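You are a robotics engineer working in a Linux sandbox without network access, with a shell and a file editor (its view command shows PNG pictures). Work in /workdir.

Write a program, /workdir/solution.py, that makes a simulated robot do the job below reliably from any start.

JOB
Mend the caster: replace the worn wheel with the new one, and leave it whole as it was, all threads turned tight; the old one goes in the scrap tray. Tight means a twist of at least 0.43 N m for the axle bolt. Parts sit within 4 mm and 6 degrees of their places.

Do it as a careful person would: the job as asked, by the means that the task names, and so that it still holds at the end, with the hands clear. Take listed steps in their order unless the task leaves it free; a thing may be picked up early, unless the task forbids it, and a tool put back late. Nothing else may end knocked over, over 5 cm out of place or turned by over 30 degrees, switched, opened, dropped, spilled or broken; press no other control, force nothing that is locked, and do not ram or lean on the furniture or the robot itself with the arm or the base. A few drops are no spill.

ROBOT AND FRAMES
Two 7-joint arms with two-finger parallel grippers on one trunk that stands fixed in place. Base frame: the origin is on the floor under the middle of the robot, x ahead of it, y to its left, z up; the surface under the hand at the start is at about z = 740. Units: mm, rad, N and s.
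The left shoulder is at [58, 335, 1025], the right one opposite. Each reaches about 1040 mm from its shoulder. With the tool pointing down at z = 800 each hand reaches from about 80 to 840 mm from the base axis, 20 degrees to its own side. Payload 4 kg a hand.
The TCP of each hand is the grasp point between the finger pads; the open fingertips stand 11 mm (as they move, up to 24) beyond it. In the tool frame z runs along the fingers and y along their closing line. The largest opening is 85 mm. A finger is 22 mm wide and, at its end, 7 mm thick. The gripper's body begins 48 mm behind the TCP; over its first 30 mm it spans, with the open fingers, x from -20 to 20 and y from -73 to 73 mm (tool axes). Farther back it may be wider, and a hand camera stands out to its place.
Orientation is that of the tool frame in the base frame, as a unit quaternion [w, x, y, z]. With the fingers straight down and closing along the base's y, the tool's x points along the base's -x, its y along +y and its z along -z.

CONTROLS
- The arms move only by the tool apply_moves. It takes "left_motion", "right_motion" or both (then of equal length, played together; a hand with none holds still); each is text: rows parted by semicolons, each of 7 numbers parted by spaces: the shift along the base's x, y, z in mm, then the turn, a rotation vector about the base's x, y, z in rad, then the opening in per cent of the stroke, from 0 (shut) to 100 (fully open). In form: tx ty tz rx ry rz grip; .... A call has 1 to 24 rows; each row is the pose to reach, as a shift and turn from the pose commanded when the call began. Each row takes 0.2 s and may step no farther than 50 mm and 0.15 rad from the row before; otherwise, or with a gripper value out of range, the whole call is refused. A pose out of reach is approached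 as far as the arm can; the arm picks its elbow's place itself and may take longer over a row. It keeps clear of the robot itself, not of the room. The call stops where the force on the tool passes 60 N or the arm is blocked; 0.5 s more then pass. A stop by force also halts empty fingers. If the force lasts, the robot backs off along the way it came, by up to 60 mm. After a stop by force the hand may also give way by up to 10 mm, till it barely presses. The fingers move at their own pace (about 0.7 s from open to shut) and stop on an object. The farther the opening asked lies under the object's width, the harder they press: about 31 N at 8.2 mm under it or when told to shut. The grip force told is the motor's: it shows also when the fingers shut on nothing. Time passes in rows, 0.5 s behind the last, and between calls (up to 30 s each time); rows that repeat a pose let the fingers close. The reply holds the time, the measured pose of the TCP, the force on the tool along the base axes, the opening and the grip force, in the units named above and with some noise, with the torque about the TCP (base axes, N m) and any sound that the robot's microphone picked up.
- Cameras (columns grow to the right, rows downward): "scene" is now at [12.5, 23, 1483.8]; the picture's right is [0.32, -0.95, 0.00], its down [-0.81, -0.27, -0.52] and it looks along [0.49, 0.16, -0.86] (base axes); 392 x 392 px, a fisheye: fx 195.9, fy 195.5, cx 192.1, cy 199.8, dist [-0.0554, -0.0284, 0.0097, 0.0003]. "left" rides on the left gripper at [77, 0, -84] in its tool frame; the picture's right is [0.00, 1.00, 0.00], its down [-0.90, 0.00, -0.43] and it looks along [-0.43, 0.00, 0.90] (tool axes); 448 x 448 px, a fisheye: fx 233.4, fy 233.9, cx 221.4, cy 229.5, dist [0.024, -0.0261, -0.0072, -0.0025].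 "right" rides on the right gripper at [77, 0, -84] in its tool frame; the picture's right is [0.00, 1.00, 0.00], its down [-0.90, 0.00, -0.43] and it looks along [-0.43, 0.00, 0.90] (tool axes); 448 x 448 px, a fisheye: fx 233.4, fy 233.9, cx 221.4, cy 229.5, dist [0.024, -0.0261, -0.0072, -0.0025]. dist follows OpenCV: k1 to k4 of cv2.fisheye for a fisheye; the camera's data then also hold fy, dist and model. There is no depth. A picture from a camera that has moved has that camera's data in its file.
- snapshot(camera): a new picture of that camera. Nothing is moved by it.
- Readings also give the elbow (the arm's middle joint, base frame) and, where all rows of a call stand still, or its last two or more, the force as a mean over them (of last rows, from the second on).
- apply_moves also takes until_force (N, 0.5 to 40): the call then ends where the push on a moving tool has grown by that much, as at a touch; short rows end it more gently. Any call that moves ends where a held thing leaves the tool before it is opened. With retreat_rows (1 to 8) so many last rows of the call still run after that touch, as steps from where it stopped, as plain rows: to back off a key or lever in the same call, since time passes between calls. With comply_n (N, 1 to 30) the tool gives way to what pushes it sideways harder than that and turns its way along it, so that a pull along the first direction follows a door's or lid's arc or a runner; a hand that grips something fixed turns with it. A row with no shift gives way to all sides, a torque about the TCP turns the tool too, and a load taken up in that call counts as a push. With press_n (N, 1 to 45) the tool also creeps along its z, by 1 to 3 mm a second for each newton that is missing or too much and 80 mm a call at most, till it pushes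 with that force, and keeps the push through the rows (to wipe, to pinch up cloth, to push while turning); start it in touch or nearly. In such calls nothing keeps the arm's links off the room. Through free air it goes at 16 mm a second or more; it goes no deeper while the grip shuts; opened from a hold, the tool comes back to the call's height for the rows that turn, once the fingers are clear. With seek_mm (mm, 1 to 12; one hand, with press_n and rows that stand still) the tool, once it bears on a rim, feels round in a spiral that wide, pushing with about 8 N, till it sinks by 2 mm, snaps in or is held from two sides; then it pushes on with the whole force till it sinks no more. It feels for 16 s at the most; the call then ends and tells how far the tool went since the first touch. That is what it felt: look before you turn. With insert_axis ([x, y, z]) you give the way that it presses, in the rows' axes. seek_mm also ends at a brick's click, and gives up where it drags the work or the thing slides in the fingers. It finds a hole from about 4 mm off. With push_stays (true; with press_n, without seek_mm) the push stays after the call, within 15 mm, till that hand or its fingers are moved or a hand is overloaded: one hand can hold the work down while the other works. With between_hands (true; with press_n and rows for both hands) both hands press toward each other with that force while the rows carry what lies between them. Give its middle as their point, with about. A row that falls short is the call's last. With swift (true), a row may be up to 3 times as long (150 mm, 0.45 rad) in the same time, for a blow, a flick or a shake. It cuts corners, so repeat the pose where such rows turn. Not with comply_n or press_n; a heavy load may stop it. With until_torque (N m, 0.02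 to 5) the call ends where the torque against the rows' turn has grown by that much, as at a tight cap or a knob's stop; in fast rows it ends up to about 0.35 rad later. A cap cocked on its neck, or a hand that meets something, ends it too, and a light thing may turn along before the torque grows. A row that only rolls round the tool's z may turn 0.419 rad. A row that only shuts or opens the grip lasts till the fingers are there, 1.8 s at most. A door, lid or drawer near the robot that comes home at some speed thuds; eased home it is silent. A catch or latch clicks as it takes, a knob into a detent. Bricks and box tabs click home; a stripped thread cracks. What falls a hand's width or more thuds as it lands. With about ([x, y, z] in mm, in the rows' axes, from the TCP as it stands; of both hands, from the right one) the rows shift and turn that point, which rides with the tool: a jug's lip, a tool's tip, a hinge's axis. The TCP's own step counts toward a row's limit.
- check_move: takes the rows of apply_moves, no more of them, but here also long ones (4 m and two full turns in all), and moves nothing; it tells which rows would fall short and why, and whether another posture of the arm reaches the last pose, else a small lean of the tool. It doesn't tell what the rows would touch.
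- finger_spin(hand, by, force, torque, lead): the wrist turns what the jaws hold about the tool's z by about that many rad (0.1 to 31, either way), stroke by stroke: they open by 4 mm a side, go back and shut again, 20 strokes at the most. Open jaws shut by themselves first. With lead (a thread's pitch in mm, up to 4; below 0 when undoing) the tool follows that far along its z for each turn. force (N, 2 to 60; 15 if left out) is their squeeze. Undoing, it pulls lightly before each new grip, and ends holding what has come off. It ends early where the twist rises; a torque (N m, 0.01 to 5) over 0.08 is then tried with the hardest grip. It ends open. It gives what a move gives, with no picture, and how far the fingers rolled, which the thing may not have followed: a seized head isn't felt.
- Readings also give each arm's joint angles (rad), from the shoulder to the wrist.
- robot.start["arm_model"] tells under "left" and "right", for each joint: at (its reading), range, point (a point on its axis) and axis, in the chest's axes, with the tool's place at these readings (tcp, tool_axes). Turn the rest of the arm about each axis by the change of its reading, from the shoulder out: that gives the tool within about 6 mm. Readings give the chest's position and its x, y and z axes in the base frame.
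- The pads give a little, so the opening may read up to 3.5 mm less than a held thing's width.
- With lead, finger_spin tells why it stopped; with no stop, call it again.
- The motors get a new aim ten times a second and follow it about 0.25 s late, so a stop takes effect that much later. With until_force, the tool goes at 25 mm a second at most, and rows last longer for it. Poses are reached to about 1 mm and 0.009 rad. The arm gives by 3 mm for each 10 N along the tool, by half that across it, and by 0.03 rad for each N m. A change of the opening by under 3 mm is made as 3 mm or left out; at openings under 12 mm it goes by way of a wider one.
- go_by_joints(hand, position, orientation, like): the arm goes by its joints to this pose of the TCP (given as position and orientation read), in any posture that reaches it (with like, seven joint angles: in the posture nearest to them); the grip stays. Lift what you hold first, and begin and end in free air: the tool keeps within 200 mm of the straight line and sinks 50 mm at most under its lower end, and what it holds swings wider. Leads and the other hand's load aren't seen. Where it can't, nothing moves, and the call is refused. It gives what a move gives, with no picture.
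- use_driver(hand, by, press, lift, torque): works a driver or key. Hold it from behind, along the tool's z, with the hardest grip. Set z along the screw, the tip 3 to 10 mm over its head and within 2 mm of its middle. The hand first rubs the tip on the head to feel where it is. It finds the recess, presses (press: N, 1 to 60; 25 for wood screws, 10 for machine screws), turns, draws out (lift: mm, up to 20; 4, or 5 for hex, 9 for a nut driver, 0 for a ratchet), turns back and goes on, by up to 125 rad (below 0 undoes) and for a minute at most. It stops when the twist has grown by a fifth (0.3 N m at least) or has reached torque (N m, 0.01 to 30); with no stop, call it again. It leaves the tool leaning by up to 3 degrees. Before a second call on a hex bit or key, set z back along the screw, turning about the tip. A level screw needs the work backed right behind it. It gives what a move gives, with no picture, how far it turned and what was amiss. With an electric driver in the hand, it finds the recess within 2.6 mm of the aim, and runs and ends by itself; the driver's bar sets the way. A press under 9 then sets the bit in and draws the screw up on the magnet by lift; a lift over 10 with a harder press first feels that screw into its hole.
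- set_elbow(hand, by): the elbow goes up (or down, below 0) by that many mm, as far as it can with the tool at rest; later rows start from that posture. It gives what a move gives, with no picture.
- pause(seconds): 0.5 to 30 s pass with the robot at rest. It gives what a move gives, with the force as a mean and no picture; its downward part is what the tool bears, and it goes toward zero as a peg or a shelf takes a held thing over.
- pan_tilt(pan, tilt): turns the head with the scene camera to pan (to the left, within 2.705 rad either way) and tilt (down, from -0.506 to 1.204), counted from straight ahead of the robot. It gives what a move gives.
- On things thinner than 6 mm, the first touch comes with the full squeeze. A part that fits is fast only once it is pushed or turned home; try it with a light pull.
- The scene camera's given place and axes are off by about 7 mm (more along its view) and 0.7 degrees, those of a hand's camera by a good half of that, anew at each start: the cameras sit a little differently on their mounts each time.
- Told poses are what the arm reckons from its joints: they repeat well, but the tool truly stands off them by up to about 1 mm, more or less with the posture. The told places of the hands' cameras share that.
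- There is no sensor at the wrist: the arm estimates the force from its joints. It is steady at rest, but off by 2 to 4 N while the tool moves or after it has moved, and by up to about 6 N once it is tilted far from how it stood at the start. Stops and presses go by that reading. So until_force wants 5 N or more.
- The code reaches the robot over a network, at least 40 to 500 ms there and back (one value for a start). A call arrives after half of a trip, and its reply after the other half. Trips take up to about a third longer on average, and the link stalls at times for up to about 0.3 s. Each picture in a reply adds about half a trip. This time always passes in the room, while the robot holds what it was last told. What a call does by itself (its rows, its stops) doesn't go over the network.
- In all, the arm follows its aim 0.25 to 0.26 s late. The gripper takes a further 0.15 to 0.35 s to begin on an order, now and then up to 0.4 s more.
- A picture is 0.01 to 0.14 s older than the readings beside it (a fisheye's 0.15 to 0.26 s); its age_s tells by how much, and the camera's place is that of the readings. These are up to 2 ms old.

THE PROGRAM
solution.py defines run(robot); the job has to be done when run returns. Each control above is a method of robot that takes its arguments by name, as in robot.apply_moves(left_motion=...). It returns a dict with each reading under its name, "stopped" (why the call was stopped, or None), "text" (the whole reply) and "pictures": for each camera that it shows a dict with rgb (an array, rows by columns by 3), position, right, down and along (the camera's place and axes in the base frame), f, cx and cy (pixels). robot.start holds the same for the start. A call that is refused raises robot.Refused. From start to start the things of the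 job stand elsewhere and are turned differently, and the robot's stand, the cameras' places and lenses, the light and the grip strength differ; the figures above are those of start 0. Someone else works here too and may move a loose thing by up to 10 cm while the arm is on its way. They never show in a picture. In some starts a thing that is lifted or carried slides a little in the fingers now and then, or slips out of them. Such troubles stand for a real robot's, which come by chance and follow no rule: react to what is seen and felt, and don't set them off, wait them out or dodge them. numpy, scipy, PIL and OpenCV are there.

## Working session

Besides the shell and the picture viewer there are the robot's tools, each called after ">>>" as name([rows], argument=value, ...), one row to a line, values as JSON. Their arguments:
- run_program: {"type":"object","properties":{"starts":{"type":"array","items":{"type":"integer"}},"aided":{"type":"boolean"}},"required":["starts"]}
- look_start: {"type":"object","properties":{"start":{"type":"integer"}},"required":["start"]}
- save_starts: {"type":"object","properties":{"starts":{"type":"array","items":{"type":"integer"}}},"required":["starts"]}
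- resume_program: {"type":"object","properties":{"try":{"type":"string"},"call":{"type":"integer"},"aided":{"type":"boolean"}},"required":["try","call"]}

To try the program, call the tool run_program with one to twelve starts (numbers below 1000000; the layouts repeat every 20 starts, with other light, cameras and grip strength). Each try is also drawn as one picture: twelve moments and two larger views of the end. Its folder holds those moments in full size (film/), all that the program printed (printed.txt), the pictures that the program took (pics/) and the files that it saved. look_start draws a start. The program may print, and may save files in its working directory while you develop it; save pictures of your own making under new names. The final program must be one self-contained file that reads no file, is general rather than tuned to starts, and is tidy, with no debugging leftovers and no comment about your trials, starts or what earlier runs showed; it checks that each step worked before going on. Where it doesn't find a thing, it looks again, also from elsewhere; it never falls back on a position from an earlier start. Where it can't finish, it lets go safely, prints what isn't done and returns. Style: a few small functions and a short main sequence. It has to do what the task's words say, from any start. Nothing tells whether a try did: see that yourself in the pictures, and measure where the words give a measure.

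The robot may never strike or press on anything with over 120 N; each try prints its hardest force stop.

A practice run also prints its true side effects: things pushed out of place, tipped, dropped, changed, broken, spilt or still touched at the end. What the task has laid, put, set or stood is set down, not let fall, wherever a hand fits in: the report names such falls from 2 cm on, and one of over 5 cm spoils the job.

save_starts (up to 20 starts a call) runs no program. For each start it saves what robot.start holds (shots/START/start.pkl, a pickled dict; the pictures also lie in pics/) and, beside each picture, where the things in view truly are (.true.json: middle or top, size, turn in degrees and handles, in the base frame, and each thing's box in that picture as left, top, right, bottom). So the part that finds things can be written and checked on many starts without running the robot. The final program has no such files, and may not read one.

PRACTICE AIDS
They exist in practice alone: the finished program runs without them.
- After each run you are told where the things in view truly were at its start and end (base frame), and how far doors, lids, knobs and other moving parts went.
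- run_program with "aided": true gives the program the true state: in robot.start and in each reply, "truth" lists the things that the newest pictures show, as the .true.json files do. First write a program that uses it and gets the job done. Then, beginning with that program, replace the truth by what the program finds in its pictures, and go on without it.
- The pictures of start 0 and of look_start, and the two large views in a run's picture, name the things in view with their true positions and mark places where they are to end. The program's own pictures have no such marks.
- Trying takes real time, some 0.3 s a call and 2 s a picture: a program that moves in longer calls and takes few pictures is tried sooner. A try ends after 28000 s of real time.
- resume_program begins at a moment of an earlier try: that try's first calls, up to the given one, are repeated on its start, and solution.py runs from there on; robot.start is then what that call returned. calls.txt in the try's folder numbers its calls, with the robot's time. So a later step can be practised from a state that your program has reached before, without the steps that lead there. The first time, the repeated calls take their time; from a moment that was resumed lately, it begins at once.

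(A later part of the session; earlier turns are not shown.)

View /workdir/pics/a.png

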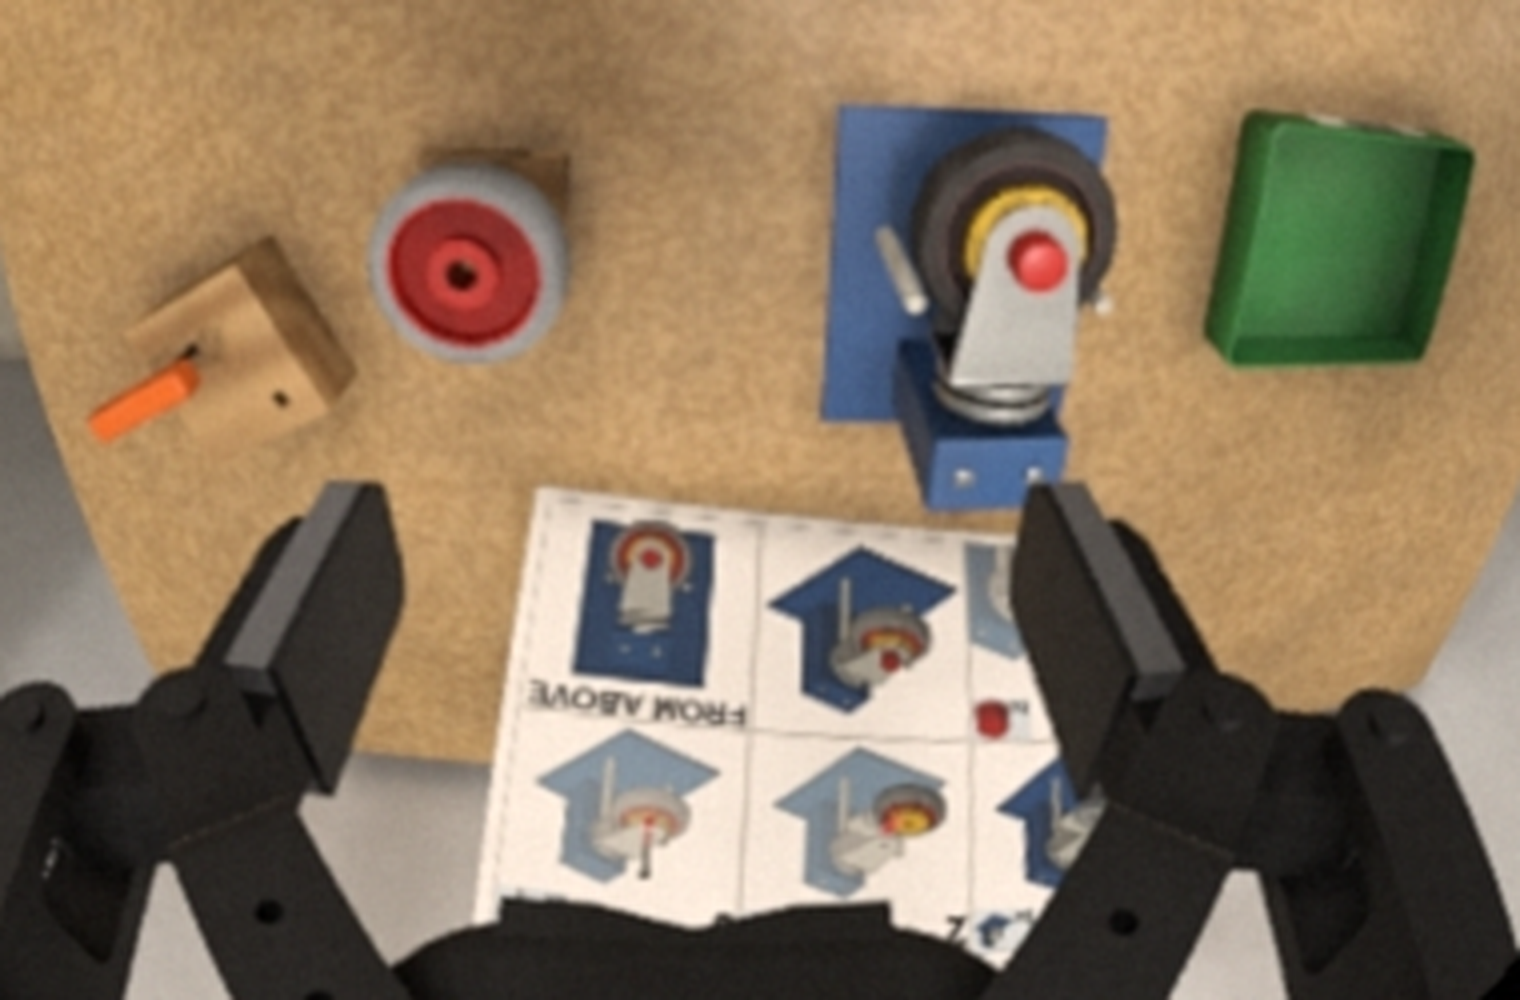

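View /workdir/pics/b.png

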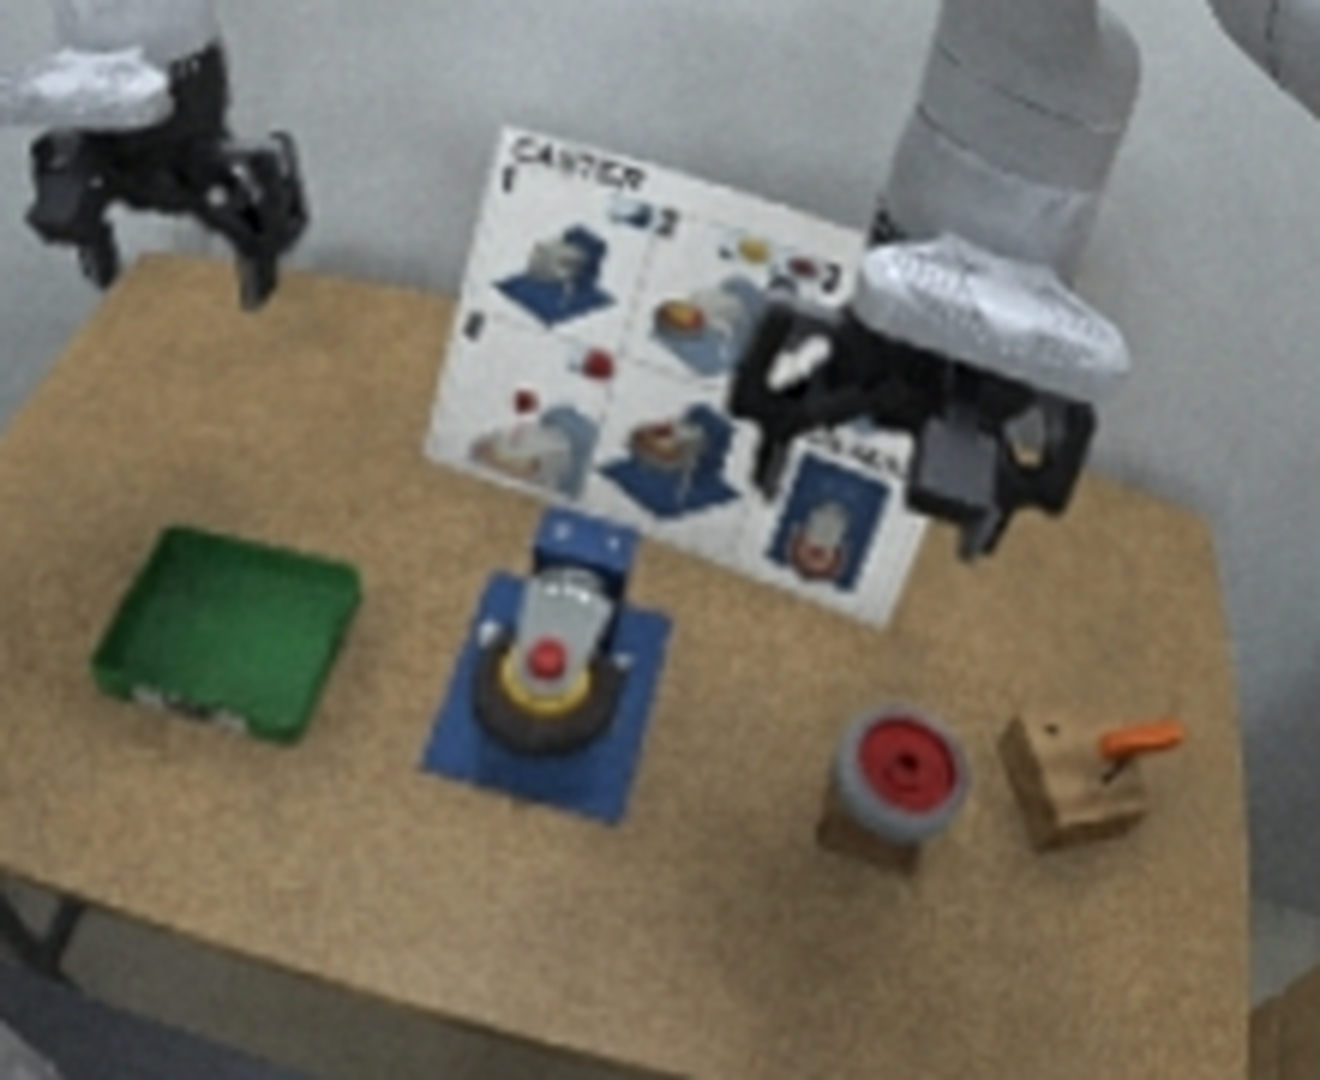

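```bash
mkdir -p /workdir/dev; cd /workdir; cat > dev/lib0.py <<'EOF'
import numpy as np, cv2
from scipy.spatial.transform import Rotation as Rot
A=np.array
CAM_P=A([77.,0,-84]); CAM_R=A([[0,1,0],[-0.9025,0,-0.4307],[-0.4307,0,0.9025]]).T
def unit(v): v=A(v,float); return v/np.linalg.norm(v)
def frame(z,x):
    z=unit(z); x=unit(A(x,float)-z*np.dot(x,z)); return np.c_[x,np.cross(z,x),z]
def down(yaw=0.): return frame([0,0,-1],[-np.cos(yaw),-np.sin(yaw),0])
def quat(R): q=Rot.from_matrix(R).as_quat(); return [float(q[3]),*map(float,q[:3])]
class Bot:
    def __init__(s,robot):
        s.r=robot; s.last=robot.start; s.grip={h:100*min(1,s.last[h+'_finger_gap']/85) for h in('left','right')}
    def pose(s,h):
        q=s.last[h+'_orientation']; return A(s.last[h+'_position'],float),Rot.from_quat([*q[1:],q[0]]).as_matrix()
    def call(s,name,**k):
        r=getattr(s.r,name)(**k)
        if 'left_position' in r or 'right_position' in r: s.last={**s.last,**r}
        return r
    def show(s,h,tag=''):
        l=s.last; print(tag,h,'t',l['clock'],l[h+'_position'],l[h+'_orientation'],'F',l[h+'_contact_force'],'T',l[h+'_ft_torque'],'gap',l[h+'_finger_gap'],l[h+'_finger_force'],'q',l[h+'_joint angles'],'stop',l['stopped'])
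    def rows(s,h,rows,**k):
        t='; '.join(' '.join('%.4f'%v for v in r) for r in rows)
        return s.call('apply_moves',**{h+'_motion':t},**k)
    def go(s,h,p=None,R=None,g=None,step=40,hold=0,**k):
        if g is not None: s.grip[h]=g
        while True:
            p0,R0=s.pose(h)
            d=A(p,float)-p0 if p is not None else np.zeros(3)
            w=Rot.from_matrix(R@R0.T).as_rotvec() if R is not None else np.zeros(3)
            n=max(1,int(np.ceil(max(np.linalg.norm(d)/step,np.linalg.norm(w)/0.14))))
            m=min(n,24-hold)
            rows=[[*(d*i/n),*(w*i/n),s.grip[h]] for i in range(1,m+1)]
            r=s.rows(h,rows+[rows[-1]]*hold,**k)
            if m==n or r['stopped']: return r
    def snap(s,c): return s.call('snapshot',camera=c)['pictures'][c]
    def joints(s,h,p,R,like=None):
        k={} if like is None else {'like':list(like)}
        return s.call('go_by_joints',hand=h,position=[float(v) for v in p],orientation=quat(R),**k)
def cam_at(c,along,up):
    """tool pose that puts the camera at c looking along, the camera standing out toward up"""
    Rc=frame(along,up); Rt=frame(CAM_R[:,2],[1,0,0]); R=Rc@Rt.T
    return A(c,float)-R@CAM_P,R
EOF
cat > dev/e1.py <<'EOF'
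def run(robot):
    b=Bot(robot); h='right'
    T={t['name']:t for t in robot.start['truth'] if 'centre' in t}
    print(T.keys())
    ax=A(T['worn wheel']['centre'])
    b.go('left',[400,450,1100],down())
    # leaflet
    for c,al in (([560,60,1080],[0.6,0,-0.8]),([600,-50,1060],[0.6,0,-0.8]),([600,130,1060],[0.6,0,-0.8])):
        p,R=cam_at(c,al,[-1,0,-0.3]); print(p)
        p,R=cam_at(c,al,[0.5,0,1]); print(p)
    for y in (-60,40,140):
        b.go(h,[600,y,1010],Rot.from_rotvec([0,-0.35,0]).as_matrix()@down()); b.show(h); b.snap(h)
    b.go(h,[ax[0],ax[1],1000],down())
    b.go(h,[ax[0]+40,ax[1],915],down()); b.show(h); b.snap(h)
    b.go(h,[ax[0],ax[1],915],down()); b.show(h); b.snap(h)
    b.go(h,[ax[0],ax[1],1000],down())
    w=A(T['new wheel']['centre'])
    b.go(h,[w[0],w[1],1000],down())
    b.go(h,[w[0],w[1],870],down()); b.show(h); b.snap(h)
    b.go(h,[w[0],w[1],950],down())
    k=A(T['hex key']['centre'])
    b.go(h,[k[0],k[1],950],down())
    b.go(h,[k[0],k[1],900],down()); b.show(h); b.snap(h)
    b.go(h,[k[0],k[1],1000],down())
    # side views from the right side
    R=frame([0,1,-0.25],[0,0,1])
    p=ax+[0,-110,40]
    b.go(h,[430,-100,1050],down(-np.pi/2))
    r=b.joints(h,p+[0,0,100],R); b.show(h); b.snap(h)
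    b.go(h,p+[0,0,10],R); b.show(h); b.snap(h)
    b.snap('left')
EOF
cat dev/lib0.py dev/e1.py > solution.py
```

```text
(no output)
```

>>> run_program(starts=[0], aided=true)

```text
start 0: the program ran to its end; ended at 33 s after 27 calls; force stops 0; side effects: none; picture: runs/002_start0/film.png
truly, at the start (base frame, mm): caster holder middle [491.0, 82.0, 799.0], turned -90.0 degrees; new wheel middle [459.0, -175.0, 809.0], turned -93.0 degrees; thread guard middle [436.0, 83.0, 834.0], turned -90.0 degrees; bolt cover middle [436.0, 83.0, 863.0], turned -90.0 degrees; worn wheel middle [436.0, 83.0, 826.0], turned -90.0 degrees; scrap tray top [460.0, 330.0, 744.0], turned -90.0 degrees; scrap tray middle [460.0, 330.0, 760.0], turned -90.0 degrees; wheel stand middle [459.0, -175.0, 770.0], turned -93.0 degrees; hex key middle [517.0, -359.0, 804.0], turned -65.0 degrees
truly, at the end (base frame, mm): caster holder middle [491.0, 82.0, 799.0], turned -90.0 degrees; new wheel middle [459.0, -175.0, 809.0], turned -93.0 degrees; thread guard middle [436.0, 83.0, 834.0], turned -90.0 degrees; bolt cover middle [436.0, 83.0, 863.0], turned -90.0 degrees; worn wheel middle [436.0, 83.0, 826.0], turned -90.0 degrees; scrap tray top [460.0, 330.0, 744.0], turned -90.0 degrees; wheel stand middle [459.0, -175.0, 770.0], turned -93.0 degrees; leaflet middle [759.0, 26.0, 873.0], turned -98.0 degrees; hex key middle [517.0, -359.0, 804.0], turned -65.0 degrees; tool block middle [531.0, -341.0, 765.0], turned -65.0 degrees; scrap tray middle [460.0, 330.0, 760.0], turned -90.0 degrees
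dict_keys(['caster holder', 'new wheel', 'thread guard', 'bolt cover', 'worn wheel', 'scrap tray', 'wheel stand', 'hex key'])
[ 652.03489781   60.         1012.80939362]
[598.73321074  60.         972.83312832]
[692.03489781 -50.         992.80939362]
[638.73321074 -50.         952.83312832]
[692.03489781 130.         992.80939362]
[638.73321074 130.         952.83312832]
 right t 3.7 [599.6, -60.1, 1009.6] [0.171, 0.0, 0.985, -0.002] F [-2.1, 0.0, 1.3] T [0.1, -0.19, 0.0] gap 85.0 0.0 q [0.689, 0.525, 0.227, 1.335, 0.066, 0.991, 2.604] stop None
 right t 4.9 [600.2, 40.0, 1010.8] [0.177, 0.001, 0.984, -0.001] F [0.3, -0.5, -0.6] T [0.06, 0.0, 0.06] gap 85.0 0.1 q [0.824, 0.667, 0.243, 1.087, 0.073, 1.117, 2.463] stop None
 right t 6.2 [600.0, 140.2, 1009.8] [0.176, 0.0, 0.984, 0.0] F [-2.9, -0.4, -1.3] T [0.13, -0.46, -0.01] gap 85.0 0.1 q [0.892, 0.881, 0.222, 0.672, 0.075, 1.346, 2.363] stop None
 right t 10.0 [475.1, 83.0, 914.4] [0.0, -0.001, 1.0, -0.003] F [-0.5, -0.3, 0.0] T [0.03, -0.14, 0.05] gap 85.0 0.1 q [0.848, 0.761, 0.134, 1.154, -0.094, 1.236, 2.424] stop None
 right t 11.0 [437.1, 83.3, 915.5] [0.0, 0.0, 1.0, 0.002] F [-0.5, 0.7, 0.9] T [-0.09, -0.15, 0.07] gap 85.0 0.0 q [0.892, 0.695, 0.12, 1.283, -0.087, 1.168, 2.375] stop None
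 right t 16.5 [459.7, -174.6, 869.6] [-0.001, -0.001, 1.0, -0.001] F [-1.1, 2.0, -0.2] T [-0.34, -0.19, 0.0] gap 85.0 0.1 q [0.461, 0.496, 0.129, 1.833, -0.082, 0.82, 2.852] stop None
 right t 20.5 [516.3, -359.1, 899.4] [0.003, 0.002, 1.0, -0.001] F [0.9, -0.4, -1.1] T [0.09, 0.17, 0.02] gap 85.0 0.1 q [-0.358, 0.546, -0.44, 1.688, 0.274, 0.963, 2.957] stop None
 right t 30.9 [436.1, -26.5, 965.9] [-0.437, 0.558, 0.556, 0.434] F [-2.1, 1.3, -1.7] T [0.29, -0.05, -0.3] gap 85.0 0.1 q [-0.607, 1.005, -0.941, 2.079, -1.159, 0.637, 2.62] stop None
 right t 32.9 [435.8, -27.4, 876.8] [-0.435, 0.555, 0.558, 0.436] F [-0.2, 0.6, -3.0] T [0.56, 0.04, 0.03] gap 85.0 0.1 q [-0.588, 1.253, -0.878, 2.061, -1.155, 0.538, 2.847] stop None
```

```bash
cd /workdir; ls runs/002_start0 runs/002_start0/pics; cat runs/002_start0/calls.txt | cut -c1-150
```

```text
runs/002_start0:
calls.txt
film
film.png
pics
printed.txt
solution.py

runs/002_start0/pics:
000_left.json
000_left.png
000_right.json
000_right.png
000_scene.json
000_scene.png
003_right.json
003_right.png
005_right.json
005_right.png
008_right.json
008_right.png
011_right.json
011_right.png
013_right.json
013_right.png
018_right.json
018_right.png
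023_right.json
023_right.png
029_right.json
029_right.png
031_right.json
031_right.png
032_left.json
032_left.png
1 1.6 s apply_moves
2 3.7 s apply_moves
3 3.7 s snapshot
4 4.9 s apply_moves
5 5.0 s snapshot
6 6.2 s apply_moves
7 6.2 s snapshot
8 8.6 s apply_moves
9 10.0 s apply_moves
10 10.0 s snapshot
11 11.0 s apply_moves
12 11.0 s snapshot
13 13.0 s apply_moves
14 15.0 s apply_moves
15 16.5 s apply_moves
16 16.6 s snapshot
17 17.7 s apply_moves
18 19.3 s apply_moves
19 20.5 s apply_moves
20 20.6 s snapshot
21 21.9 s apply_moves
22 25.1 s apply_moves
23 30.9 s go_by_joints
24 30.9 s snapshot
25 32.9 s apply_moves
26 32.9 s snapshot
27 33.0 s snapshot
```

```bash
cd /workdir; cat > dev/mont.py <<'EOF'
import sys
from PIL import Image, ImageDraw
# mont.py out cols scale [crop l,t,r,b|-] files...
out,cols,sc,crop=sys.argv[1],int(sys.argv[2]),float(sys.argv[3]),sys.argv[4]
ims=[]
for f in sys.argv[5:]:
    c=crop
    if '@' in f: f,c=f.split('@')
    im=Image.open(f).convert('RGB')
    if c!='-': im=im.crop(tuple(map(int,c.split(','))))
    im=im.resize((int(im.width*sc),int(im.height*sc)),Image.BICUBIC)
    ImageDraw.Draw(im).text((2,2),'/'.join(f.split('/')[-3::2]),fill=(255,255,0))
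    ims.append(im)
w=max(i.width for i in ims);h=max(i.height for i in ims)
M=Image.new('RGB',(w*cols,h*((len(ims)+cols-1)//cols)))
for k,i in enumerate(ims): M.paste(i,(k%cols*w,k//cols*h))
M.save(out)
EOF
P=runs/002_start0/pics
python3 - <<'EOF'
from PIL import Image
P='/workdir/runs/002_start0/pics/'
ims=[Image.open(P+f).rotate(180).resize((896,896),Image.BICUBIC) for f in ('008_right.png','003_right.png')]
M=Image.new('RGB',(1792,896)); M.paste(ims[0],(0,0)); M.paste(ims[1],(896,0)); M.save('/workdir/pics/a.png')
EOF
python3 dev/mont.py pics/b.png 3 1.4 - $P/011_right.png $P/013_right.png $P/018_right.png $P/023_right.png $P/029_right.png $P/031_right.png
```

```text
(no output)
```

View /workdir/pics/a.png

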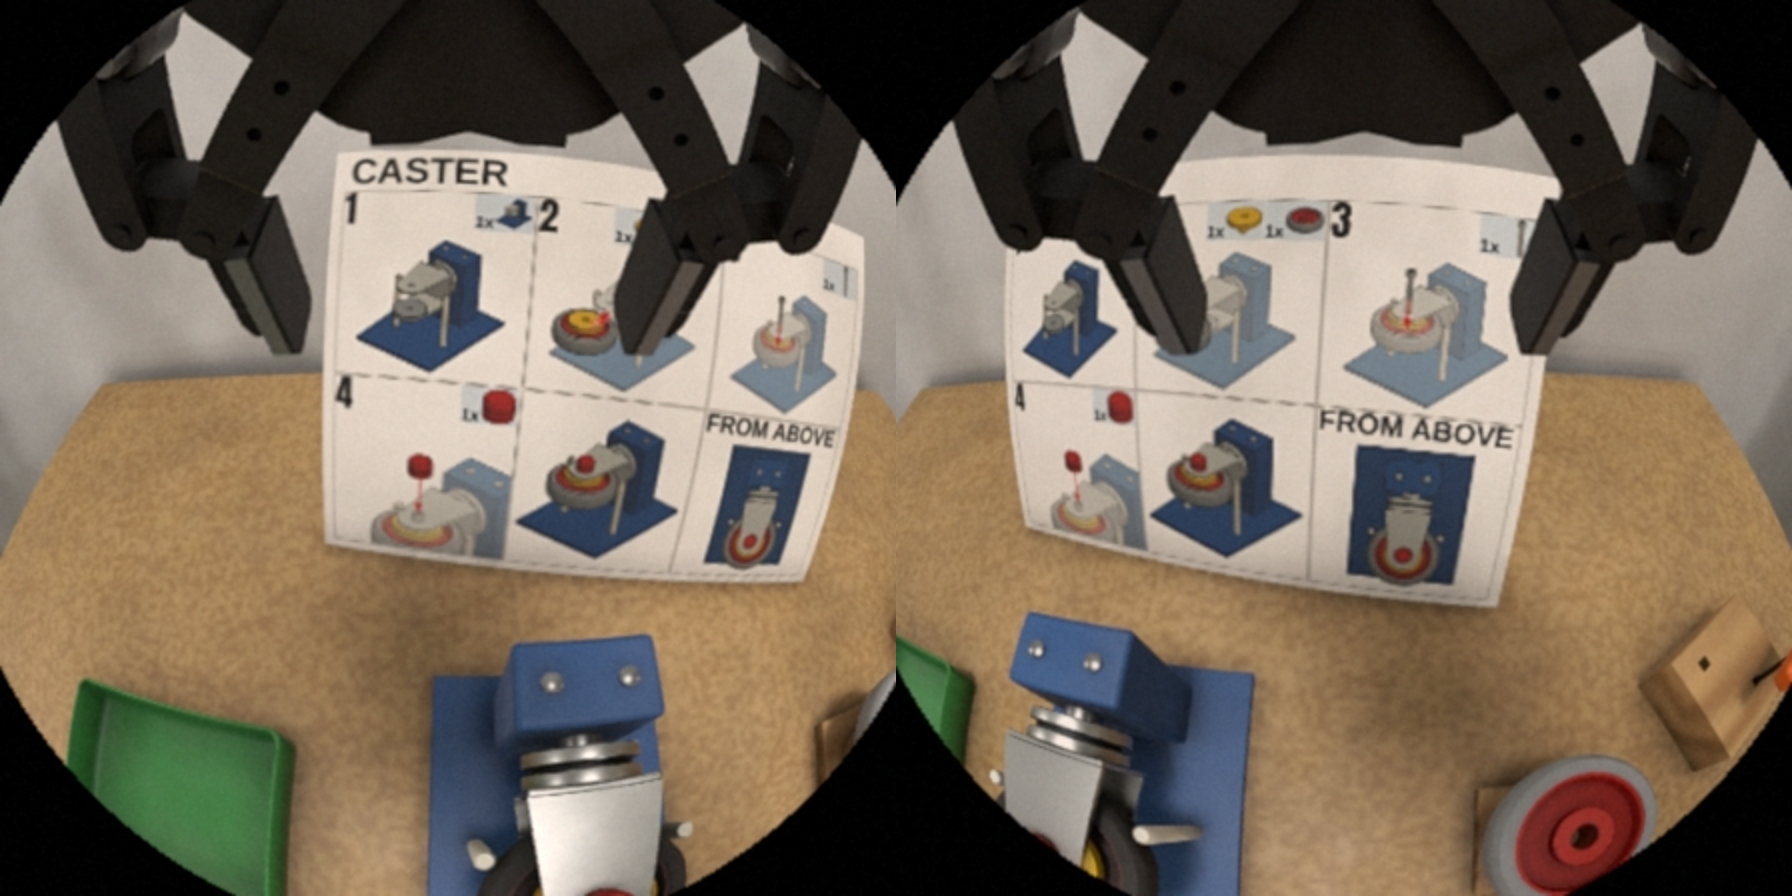

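View /workdir/pics/b.png

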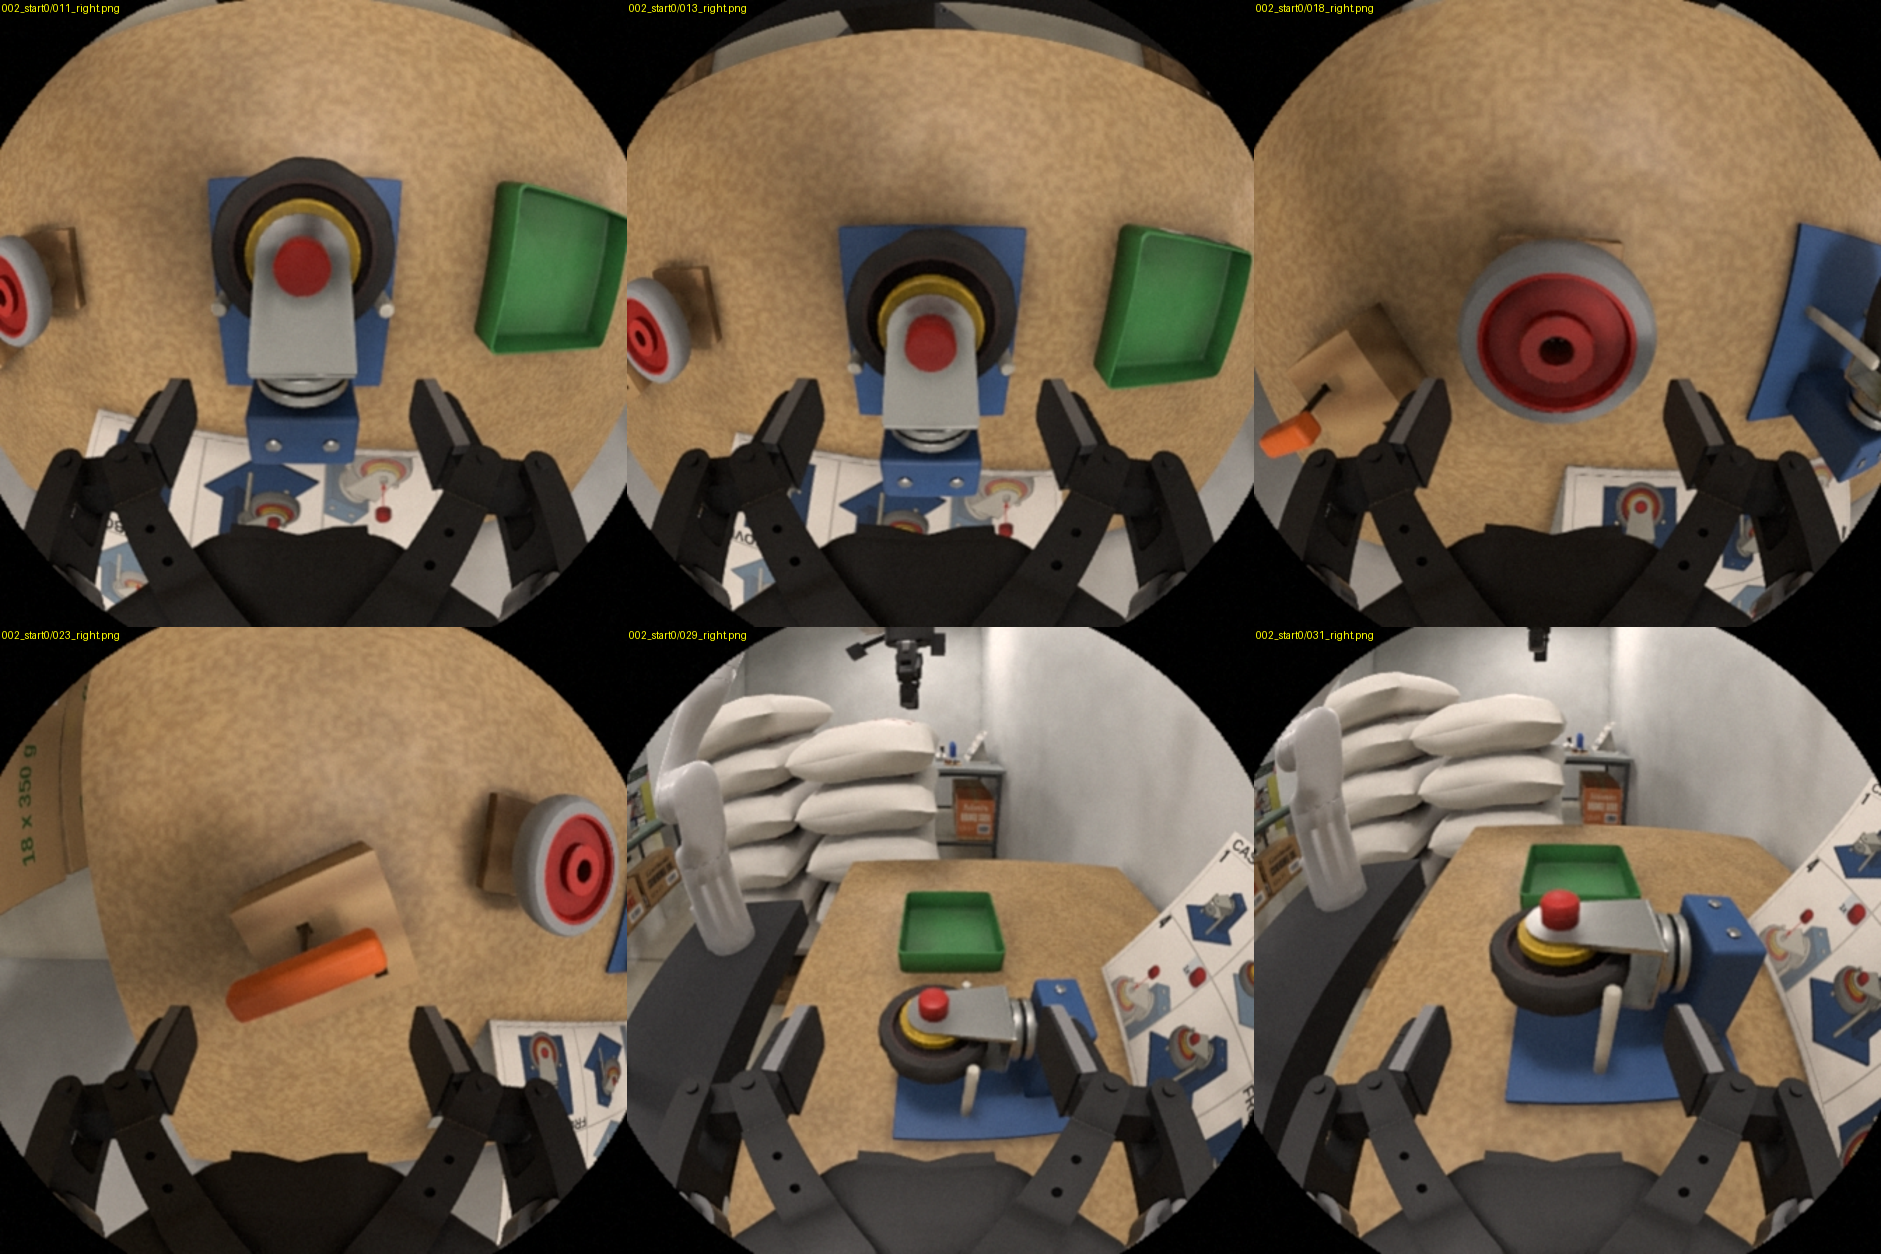

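```bash
cd /workdir; cat > dev/e2.py <<'EOF'
def run(robot):
    b=Bot(robot); h='right'
    T={t['name']:t for t in robot.start['truth'] if 'centre' in t}
    ax=A(T['worn wheel']['centre'])
    b.go('left',[400,450,1100],down())
    b.go(h,[ax[0],ax[1],950],down(),g=50)
    b.go(h,[ax[0],ax[1],881],down(),step=20,hold=2); b.show(h,'at cover')
    b.go(h,g=0); b.show(h,'grip'); b.snap(h)
    for i in range(8):
        b.rows(h,[[0,0,2,0,0,0,0]]*3); b.show(h,'pull')
    b.go(h,[ax[0],ax[1],930],down()); b.show(h,'up'); b.snap(h)
    b.go(h,[ax[0]+70,ax[1],915],down()); b.show(h,'up'); b.snap(h)
    b.go(h,[ax[0]-100,ax[1]-120,930],down())
    b.go(h,[ax[0]-100,ax[1]-120,775],down())
    r=b.go(h,[ax[0]-100,ax[1]-120,760],down(),step=2,until_force=6); b.show(h,'set'); print(r['text'])
    b.go(h,g=50); b.snap(h)
    b.go(h,[ax[0]-100,ax[1]-120,950],down())
    k=A(T['hex key']['centre']); ky=np.radians(T['hex key']['yaw'])
    b.go(h,[k[0],k[1],950],down(ky))
    b.go(h,[k[0],k[1],860],down(ky),step=20,hold=2); b.show(h,'at key')
    b.go(h,g=0); b.show(h,'grip'); b.snap(h)
    b.go(h,[k[0],k[1],920],step=10); b.show(h,'lift'); b.snap(h)
    b.go(h,[k[0],k[1],1010]); b.show(h,'lift'); b.snap(h)
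    b.go(h,[ax[0],ax[1],1010],down()); b.snap(h)
    b.go(h,[ax[0],ax[1],862+112+6],down(),hold=2); b.show(h,'over'); b.snap(h)
    # left hand looks from the left side
    R=frame([0.5,-0.866,-0.0],[-0.866,-0.5,0])
    p=ax+[-50,87,0]
    print(b.call('check_move',left_motion='0 0 -10 0 0 0 100')['text'])
    r=b.joints('left',p+[-20,35,100],R); b.show('left'); b.snap('left')
    b.go('left',p+[0,0,25],R,g=55); b.show('left'); b.snap('left'); b.snap('scene')
    b.go('left',p+[0,0,0],R,g=55); b.show('left'); b.snap('left')
    r=b.call('use_driver',hand=h,by=-6.3,press=10,lift=5); print(r['text']); b.snap('left'); b.snap(h)
EOF
cat dev/lib0.py dev/e2.py > solution.py
```

```text
(no output)
```

>>> run_program(starts=[0], aided=true)

```text
start 0: the program crashed; ended at 44 s after 37 calls; force stops 0; side effects: caster key is still touched; picture: runs/003_start0/film.png
truly, at the start (base frame, mm): caster holder middle [491.0, 82.0, 799.0], turned -90.0 degrees; new wheel middle [459.0, -175.0, 809.0], turned -93.0 degrees; thread guard middle [436.0, 83.0, 834.0], turned -90.0 degrees; bolt cover middle [436.0, 83.0, 863.0], turned -90.0 degrees; worn wheel middle [436.0, 83.0, 826.0], turned -90.0 degrees; scrap tray top [460.0, 330.0, 744.0], turned -90.0 degrees; scrap tray middle [460.0, 330.0, 760.0], turned -90.0 degrees; wheel stand middle [459.0, -175.0, 770.0], turned -93.0 degrees; hex key middle [517.0, -359.0, 804.0], turned -65.0 degrees
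truly, at the end (base frame, mm): caster holder middle [491.0, 82.0, 799.0], turned -90.0 degrees; new wheel middle [459.0, -175.0, 809.0], turned -93.0 degrees; thread guard middle [436.0, 83.0, 834.0], turned -90.0 degrees; axle bolt middle [436.0, 83.0, 827.0], turned -90.0 degrees; bolt cover middle [336.0, -37.0, 749.0], turned -90.0 degrees; worn wheel middle [436.0, 83.0, 826.0], turned -90.0 degrees; scrap tray top [460.0, 330.0, 744.0], turned -90.0 degrees; hex key middle [435.0, 84.0, 925.0], turned 0.0 degrees; scrap tray middle [460.0, 330.0, 760.0], turned -90.0 degrees; wheel stand middle [459.0, -175.0, 770.0], turned -93.0 degrees; leaflet middle [759.0, 26.0, 873.0], turned -98.0 degrees
ntation: [0.0, 0.0, 1.0, 0.001]
right_contact_force: [-1.8, -0.5, 0.8]
right_ft_torque: [-0.05, -0.22, -0.08]
right_finger_gap: 25.0
right_finger_force: 30.7
right_joint angles: [0.866, 0.665, 0.077, 2.005, -0.105, 0.473, 2.429]
right_elbow: [233.0, -136.0, 1356.2]
right joints allow a turn about the tool's z of: [6.283, -1.745]
chest position: [-0.0, -0.0, 1024.7]
chest axes: [[1.0, 0.0, 0.0], [0.0, 1.0, 0.0], [0.0, 0.0, 1.0]]
head pan, tilt: [0.323, 1.026]
stopped in row 7 (right hand): the force on the tool changed by as much as was asked; the commanded pose now lies on the row's line, as far along as the tool got
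at key right t 33.9 [516.7, -359.9, 859.9] [-0.001, 0.539, 0.842, -0.001] F [-1.0, 1.7, 0.8] T [-0.24, -0.08, -0.02] gap 42.9 0.1 q [0.236, 0.59, 0.454, 1.752, -0.321, 0.876, 2.363] stop None
grip right t 35.8 [516.9, -360.4, 859.7] [-0.001, 0.536, 0.844, -0.001] F [-1.6, 0.6, 0.7] T [-0.14, -0.13, -0.1] gap 17.9 30.8 q [0.232, 0.59, 0.45, 1.752, -0.318, 0.876, 2.368] stop None
lift right t 37.8 [517.4, -358.9, 920.6] [-0.001, 0.536, 0.844, -0.001] F [-0.7, -1.0, -0.1] T [0.14, -0.02, -0.12] gap 17.9 30.9 q [0.267, 0.503, 0.494, 1.67, -0.267, 1.038, 2.321] stop None
lift right t 39.1 [516.1, -358.6, 1010.1] [-0.001, 0.536, 0.844, -0.001] F [-0.1, 1.2, 0.0] T [-0.02, -0.01, 0.0] gap 17.9 30.4 q [0.295, 0.408, 0.534, 1.506, -0.209, 1.288, 2.272] stop None
over right t 43.4 [436.2, 83.0, 980.6] [0.003, -0.003, 1.0, 0.002] F [-2.0, 0.3, 0.6] T [-0.13, -0.24, -0.04] gap 17.9 31.1 q [0.908, 0.639, 0.148, 1.168, -0.089, 1.337, 2.379] stop None
every row is in reach
Traceback (most recent call last):
  File "solution.py", line 72, in run
    r=b.joints('left',p+[-20,35,100],R); b.show('left'); b.snap('left')
  File "solution.py", line 38, in joints
    return s.call('go_by_joints',hand=h,position=[float(v) for v in p],orientation=quat(R),**k)
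           ~~~~~~^^^^^^^^^^^^^^^^^^^^^^^^^^^^^^^^^^^^^^^^^^^^^^^^^^^^^^^^^^^^^^^^^^^^^^^^^^^^^^
  File "solution.py", line 16, in call
    r=getattr(s.r,name)(**k)
Refused: it found no way there; nothing moved
```

```bash
cd /workdir; R=runs/003_start0; head -24 $R/printed.txt | cut -c1-170; ls $R/pics | grep png | tr '\n' ' '; cat $R/calls.txt | tail -8; python3 dev/mont.py pics/b.png 4 1.0 - $(ls $R/pics/*right.png | tail -n +2)
```

```text
at cover right t 6.6 [436.2, 83.3, 880.0] [0.0, 0.0, 1.0, 0.0] F [-2.3, -1.0, 0.1] T [0.2, -0.37, -0.02] gap 42.9 0.0 q [0.89, 0.731, 0.11, 1.332, -0.084, 1.084, 2.374] s
grip right t 8.3 [436.6, 82.8, 880.0] [0.0, -0.001, 1.0, 0.001] F [-0.1, 0.4, 1.1] T [-0.05, -0.1, -0.05] gap 25.0 30.9 q [0.904, 0.731, 0.138, 1.333, -0.105, 1.082, 2.39
pull right t 9.6 [436.6, 82.8, 880.0] [0.0, -0.001, 1.0, 0.001] F [0.5, 1.2, -4.3] T [-0.02, -0.13, -0.06] gap 25.0 31.1 q [0.904, 0.731, 0.138, 1.335, -0.105, 1.082, 2.3
pull right t 10.7 [436.6, 82.8, 880.0] [0.0, -0.001, 1.0, 0.001] F [0.6, 1.6, -10.1] T [-0.02, -0.11, -0.04] gap 25.0 30.8 q [0.902, 0.731, 0.136, 1.335, -0.105, 1.082, 2
pull right t 11.9 [437.5, 83.5, 887.9] [0.002, -0.001, 1.0, 0.003] F [0.3, -0.6, 2.5] T [0.09, 0.02, -0.03] gap 25.0 30.9 q [0.904, 0.721, 0.138, 1.325, -0.103, 1.096, 2.
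pull right t 13.1 [436.4, 83.1, 887.9] [0.0, -0.001, 1.0, 0.001] F [-0.8, 0.3, 1.4] T [-0.11, -0.06, -0.11] gap 25.0 30.6 q [0.904, 0.723, 0.136, 1.325, -0.103, 1.1, 2.38
pull right t 14.2 [436.4, 83.3, 890.3] [0.0, -0.001, 1.0, 0.001] F [-2.7, 2.0, -0.5] T [-0.37, -0.35, -0.03] gap 25.0 31.0 q [0.904, 0.719, 0.136, 1.321, -0.101, 1.107, 2
pull right t 15.4 [436.3, 83.4, 892.3] [0.0, -0.001, 1.0, 0.001] F [-3.0, 1.4, -0.6] T [-0.28, -0.47, 0.03] gap 25.0 30.8 q [0.902, 0.717, 0.136, 1.318, -0.101, 1.11, 2.3
pull right t 16.5 [436.1, 83.1, 894.3] [0.0, -0.001, 1.0, 0.001] F [-1.9, -0.4, 0.7] T [0.0, -0.24, -0.03] gap 25.0 30.8 q [0.902, 0.714, 0.136, 1.316, -0.099, 1.115, 2.3
pull right t 17.7 [436.3, 83.3, 896.1] [0.0, -0.001, 1.0, 0.001] F [-1.3, -0.3, -0.8] T [0.04, -0.23, 0.03] gap 25.0 30.6 q [0.902, 0.712, 0.136, 1.312, -0.099, 1.121, 2.
up right t 18.5 [435.6, 82.3, 930.6] [0.0, 0.0, 1.0, 0.001] F [0.1, 0.2, -1.1] T [-0.05, -0.12, 0.14] gap 25.0 0.1 q [0.899, 0.675, 0.129, 1.264, -0.087, 1.204, 2.375] st
up right t 19.7 [507.0, 83.4, 915.2] [0.001, -0.001, 1.0, 0.001] F [-1.0, -0.9, -0.1] T [0.1, -0.22, -0.15] gap 25.0 31.0 q [0.808, 0.815, 0.145, 1.045, -0.11, 1.286, 2.4
set right t 24.9 [336.3, -36.5, 766.3] [0.0, 0.0, 1.0, 0.001] F [-1.8, -0.5, 0.8] T [-0.05, -0.22, -0.08] gap 25.0 30.7 q [0.866, 0.665, 0.077, 2.005, -0.105, 0.473, 2.42
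clock: 24.9
left_position: [399.8, 450.4, 1099.9]
left_orientation: [0.0, 0.0, 1.0, 0.0]
left_contact_force: [0.0, 0.6, -0.6]
left_ft_torque: [-0.06, -0.03, -0.06]
left_finger_gap: 85.0
left_finger_force: 0.0
left_joint angles: [-1.325, 0.389, -1.407, 1.536, 0.386, 1.541, 3.061]
left_elbow: [87.1, 481.8, 1416.1]
right_position: [336.3, -36.5, 766.3]
right_orientation: [0.0, 0.0, 1.0, 0.001]
000_left.png 000_right.png 000_scene.png 006_right.png 018_right.png 020_right.png 026_right.png 032_right.png 035_right.png 037_right.png 039_right.png 042_right.png 29 37.9 s snapshot
30 39.1 s apply_moves
31 39.1 s snapshot
32 42.1 s apply_moves
33 42.2 s snapshot
34 43.4 s apply_moves
35 43.5 s snapshot
36 43.5 s check_move
```

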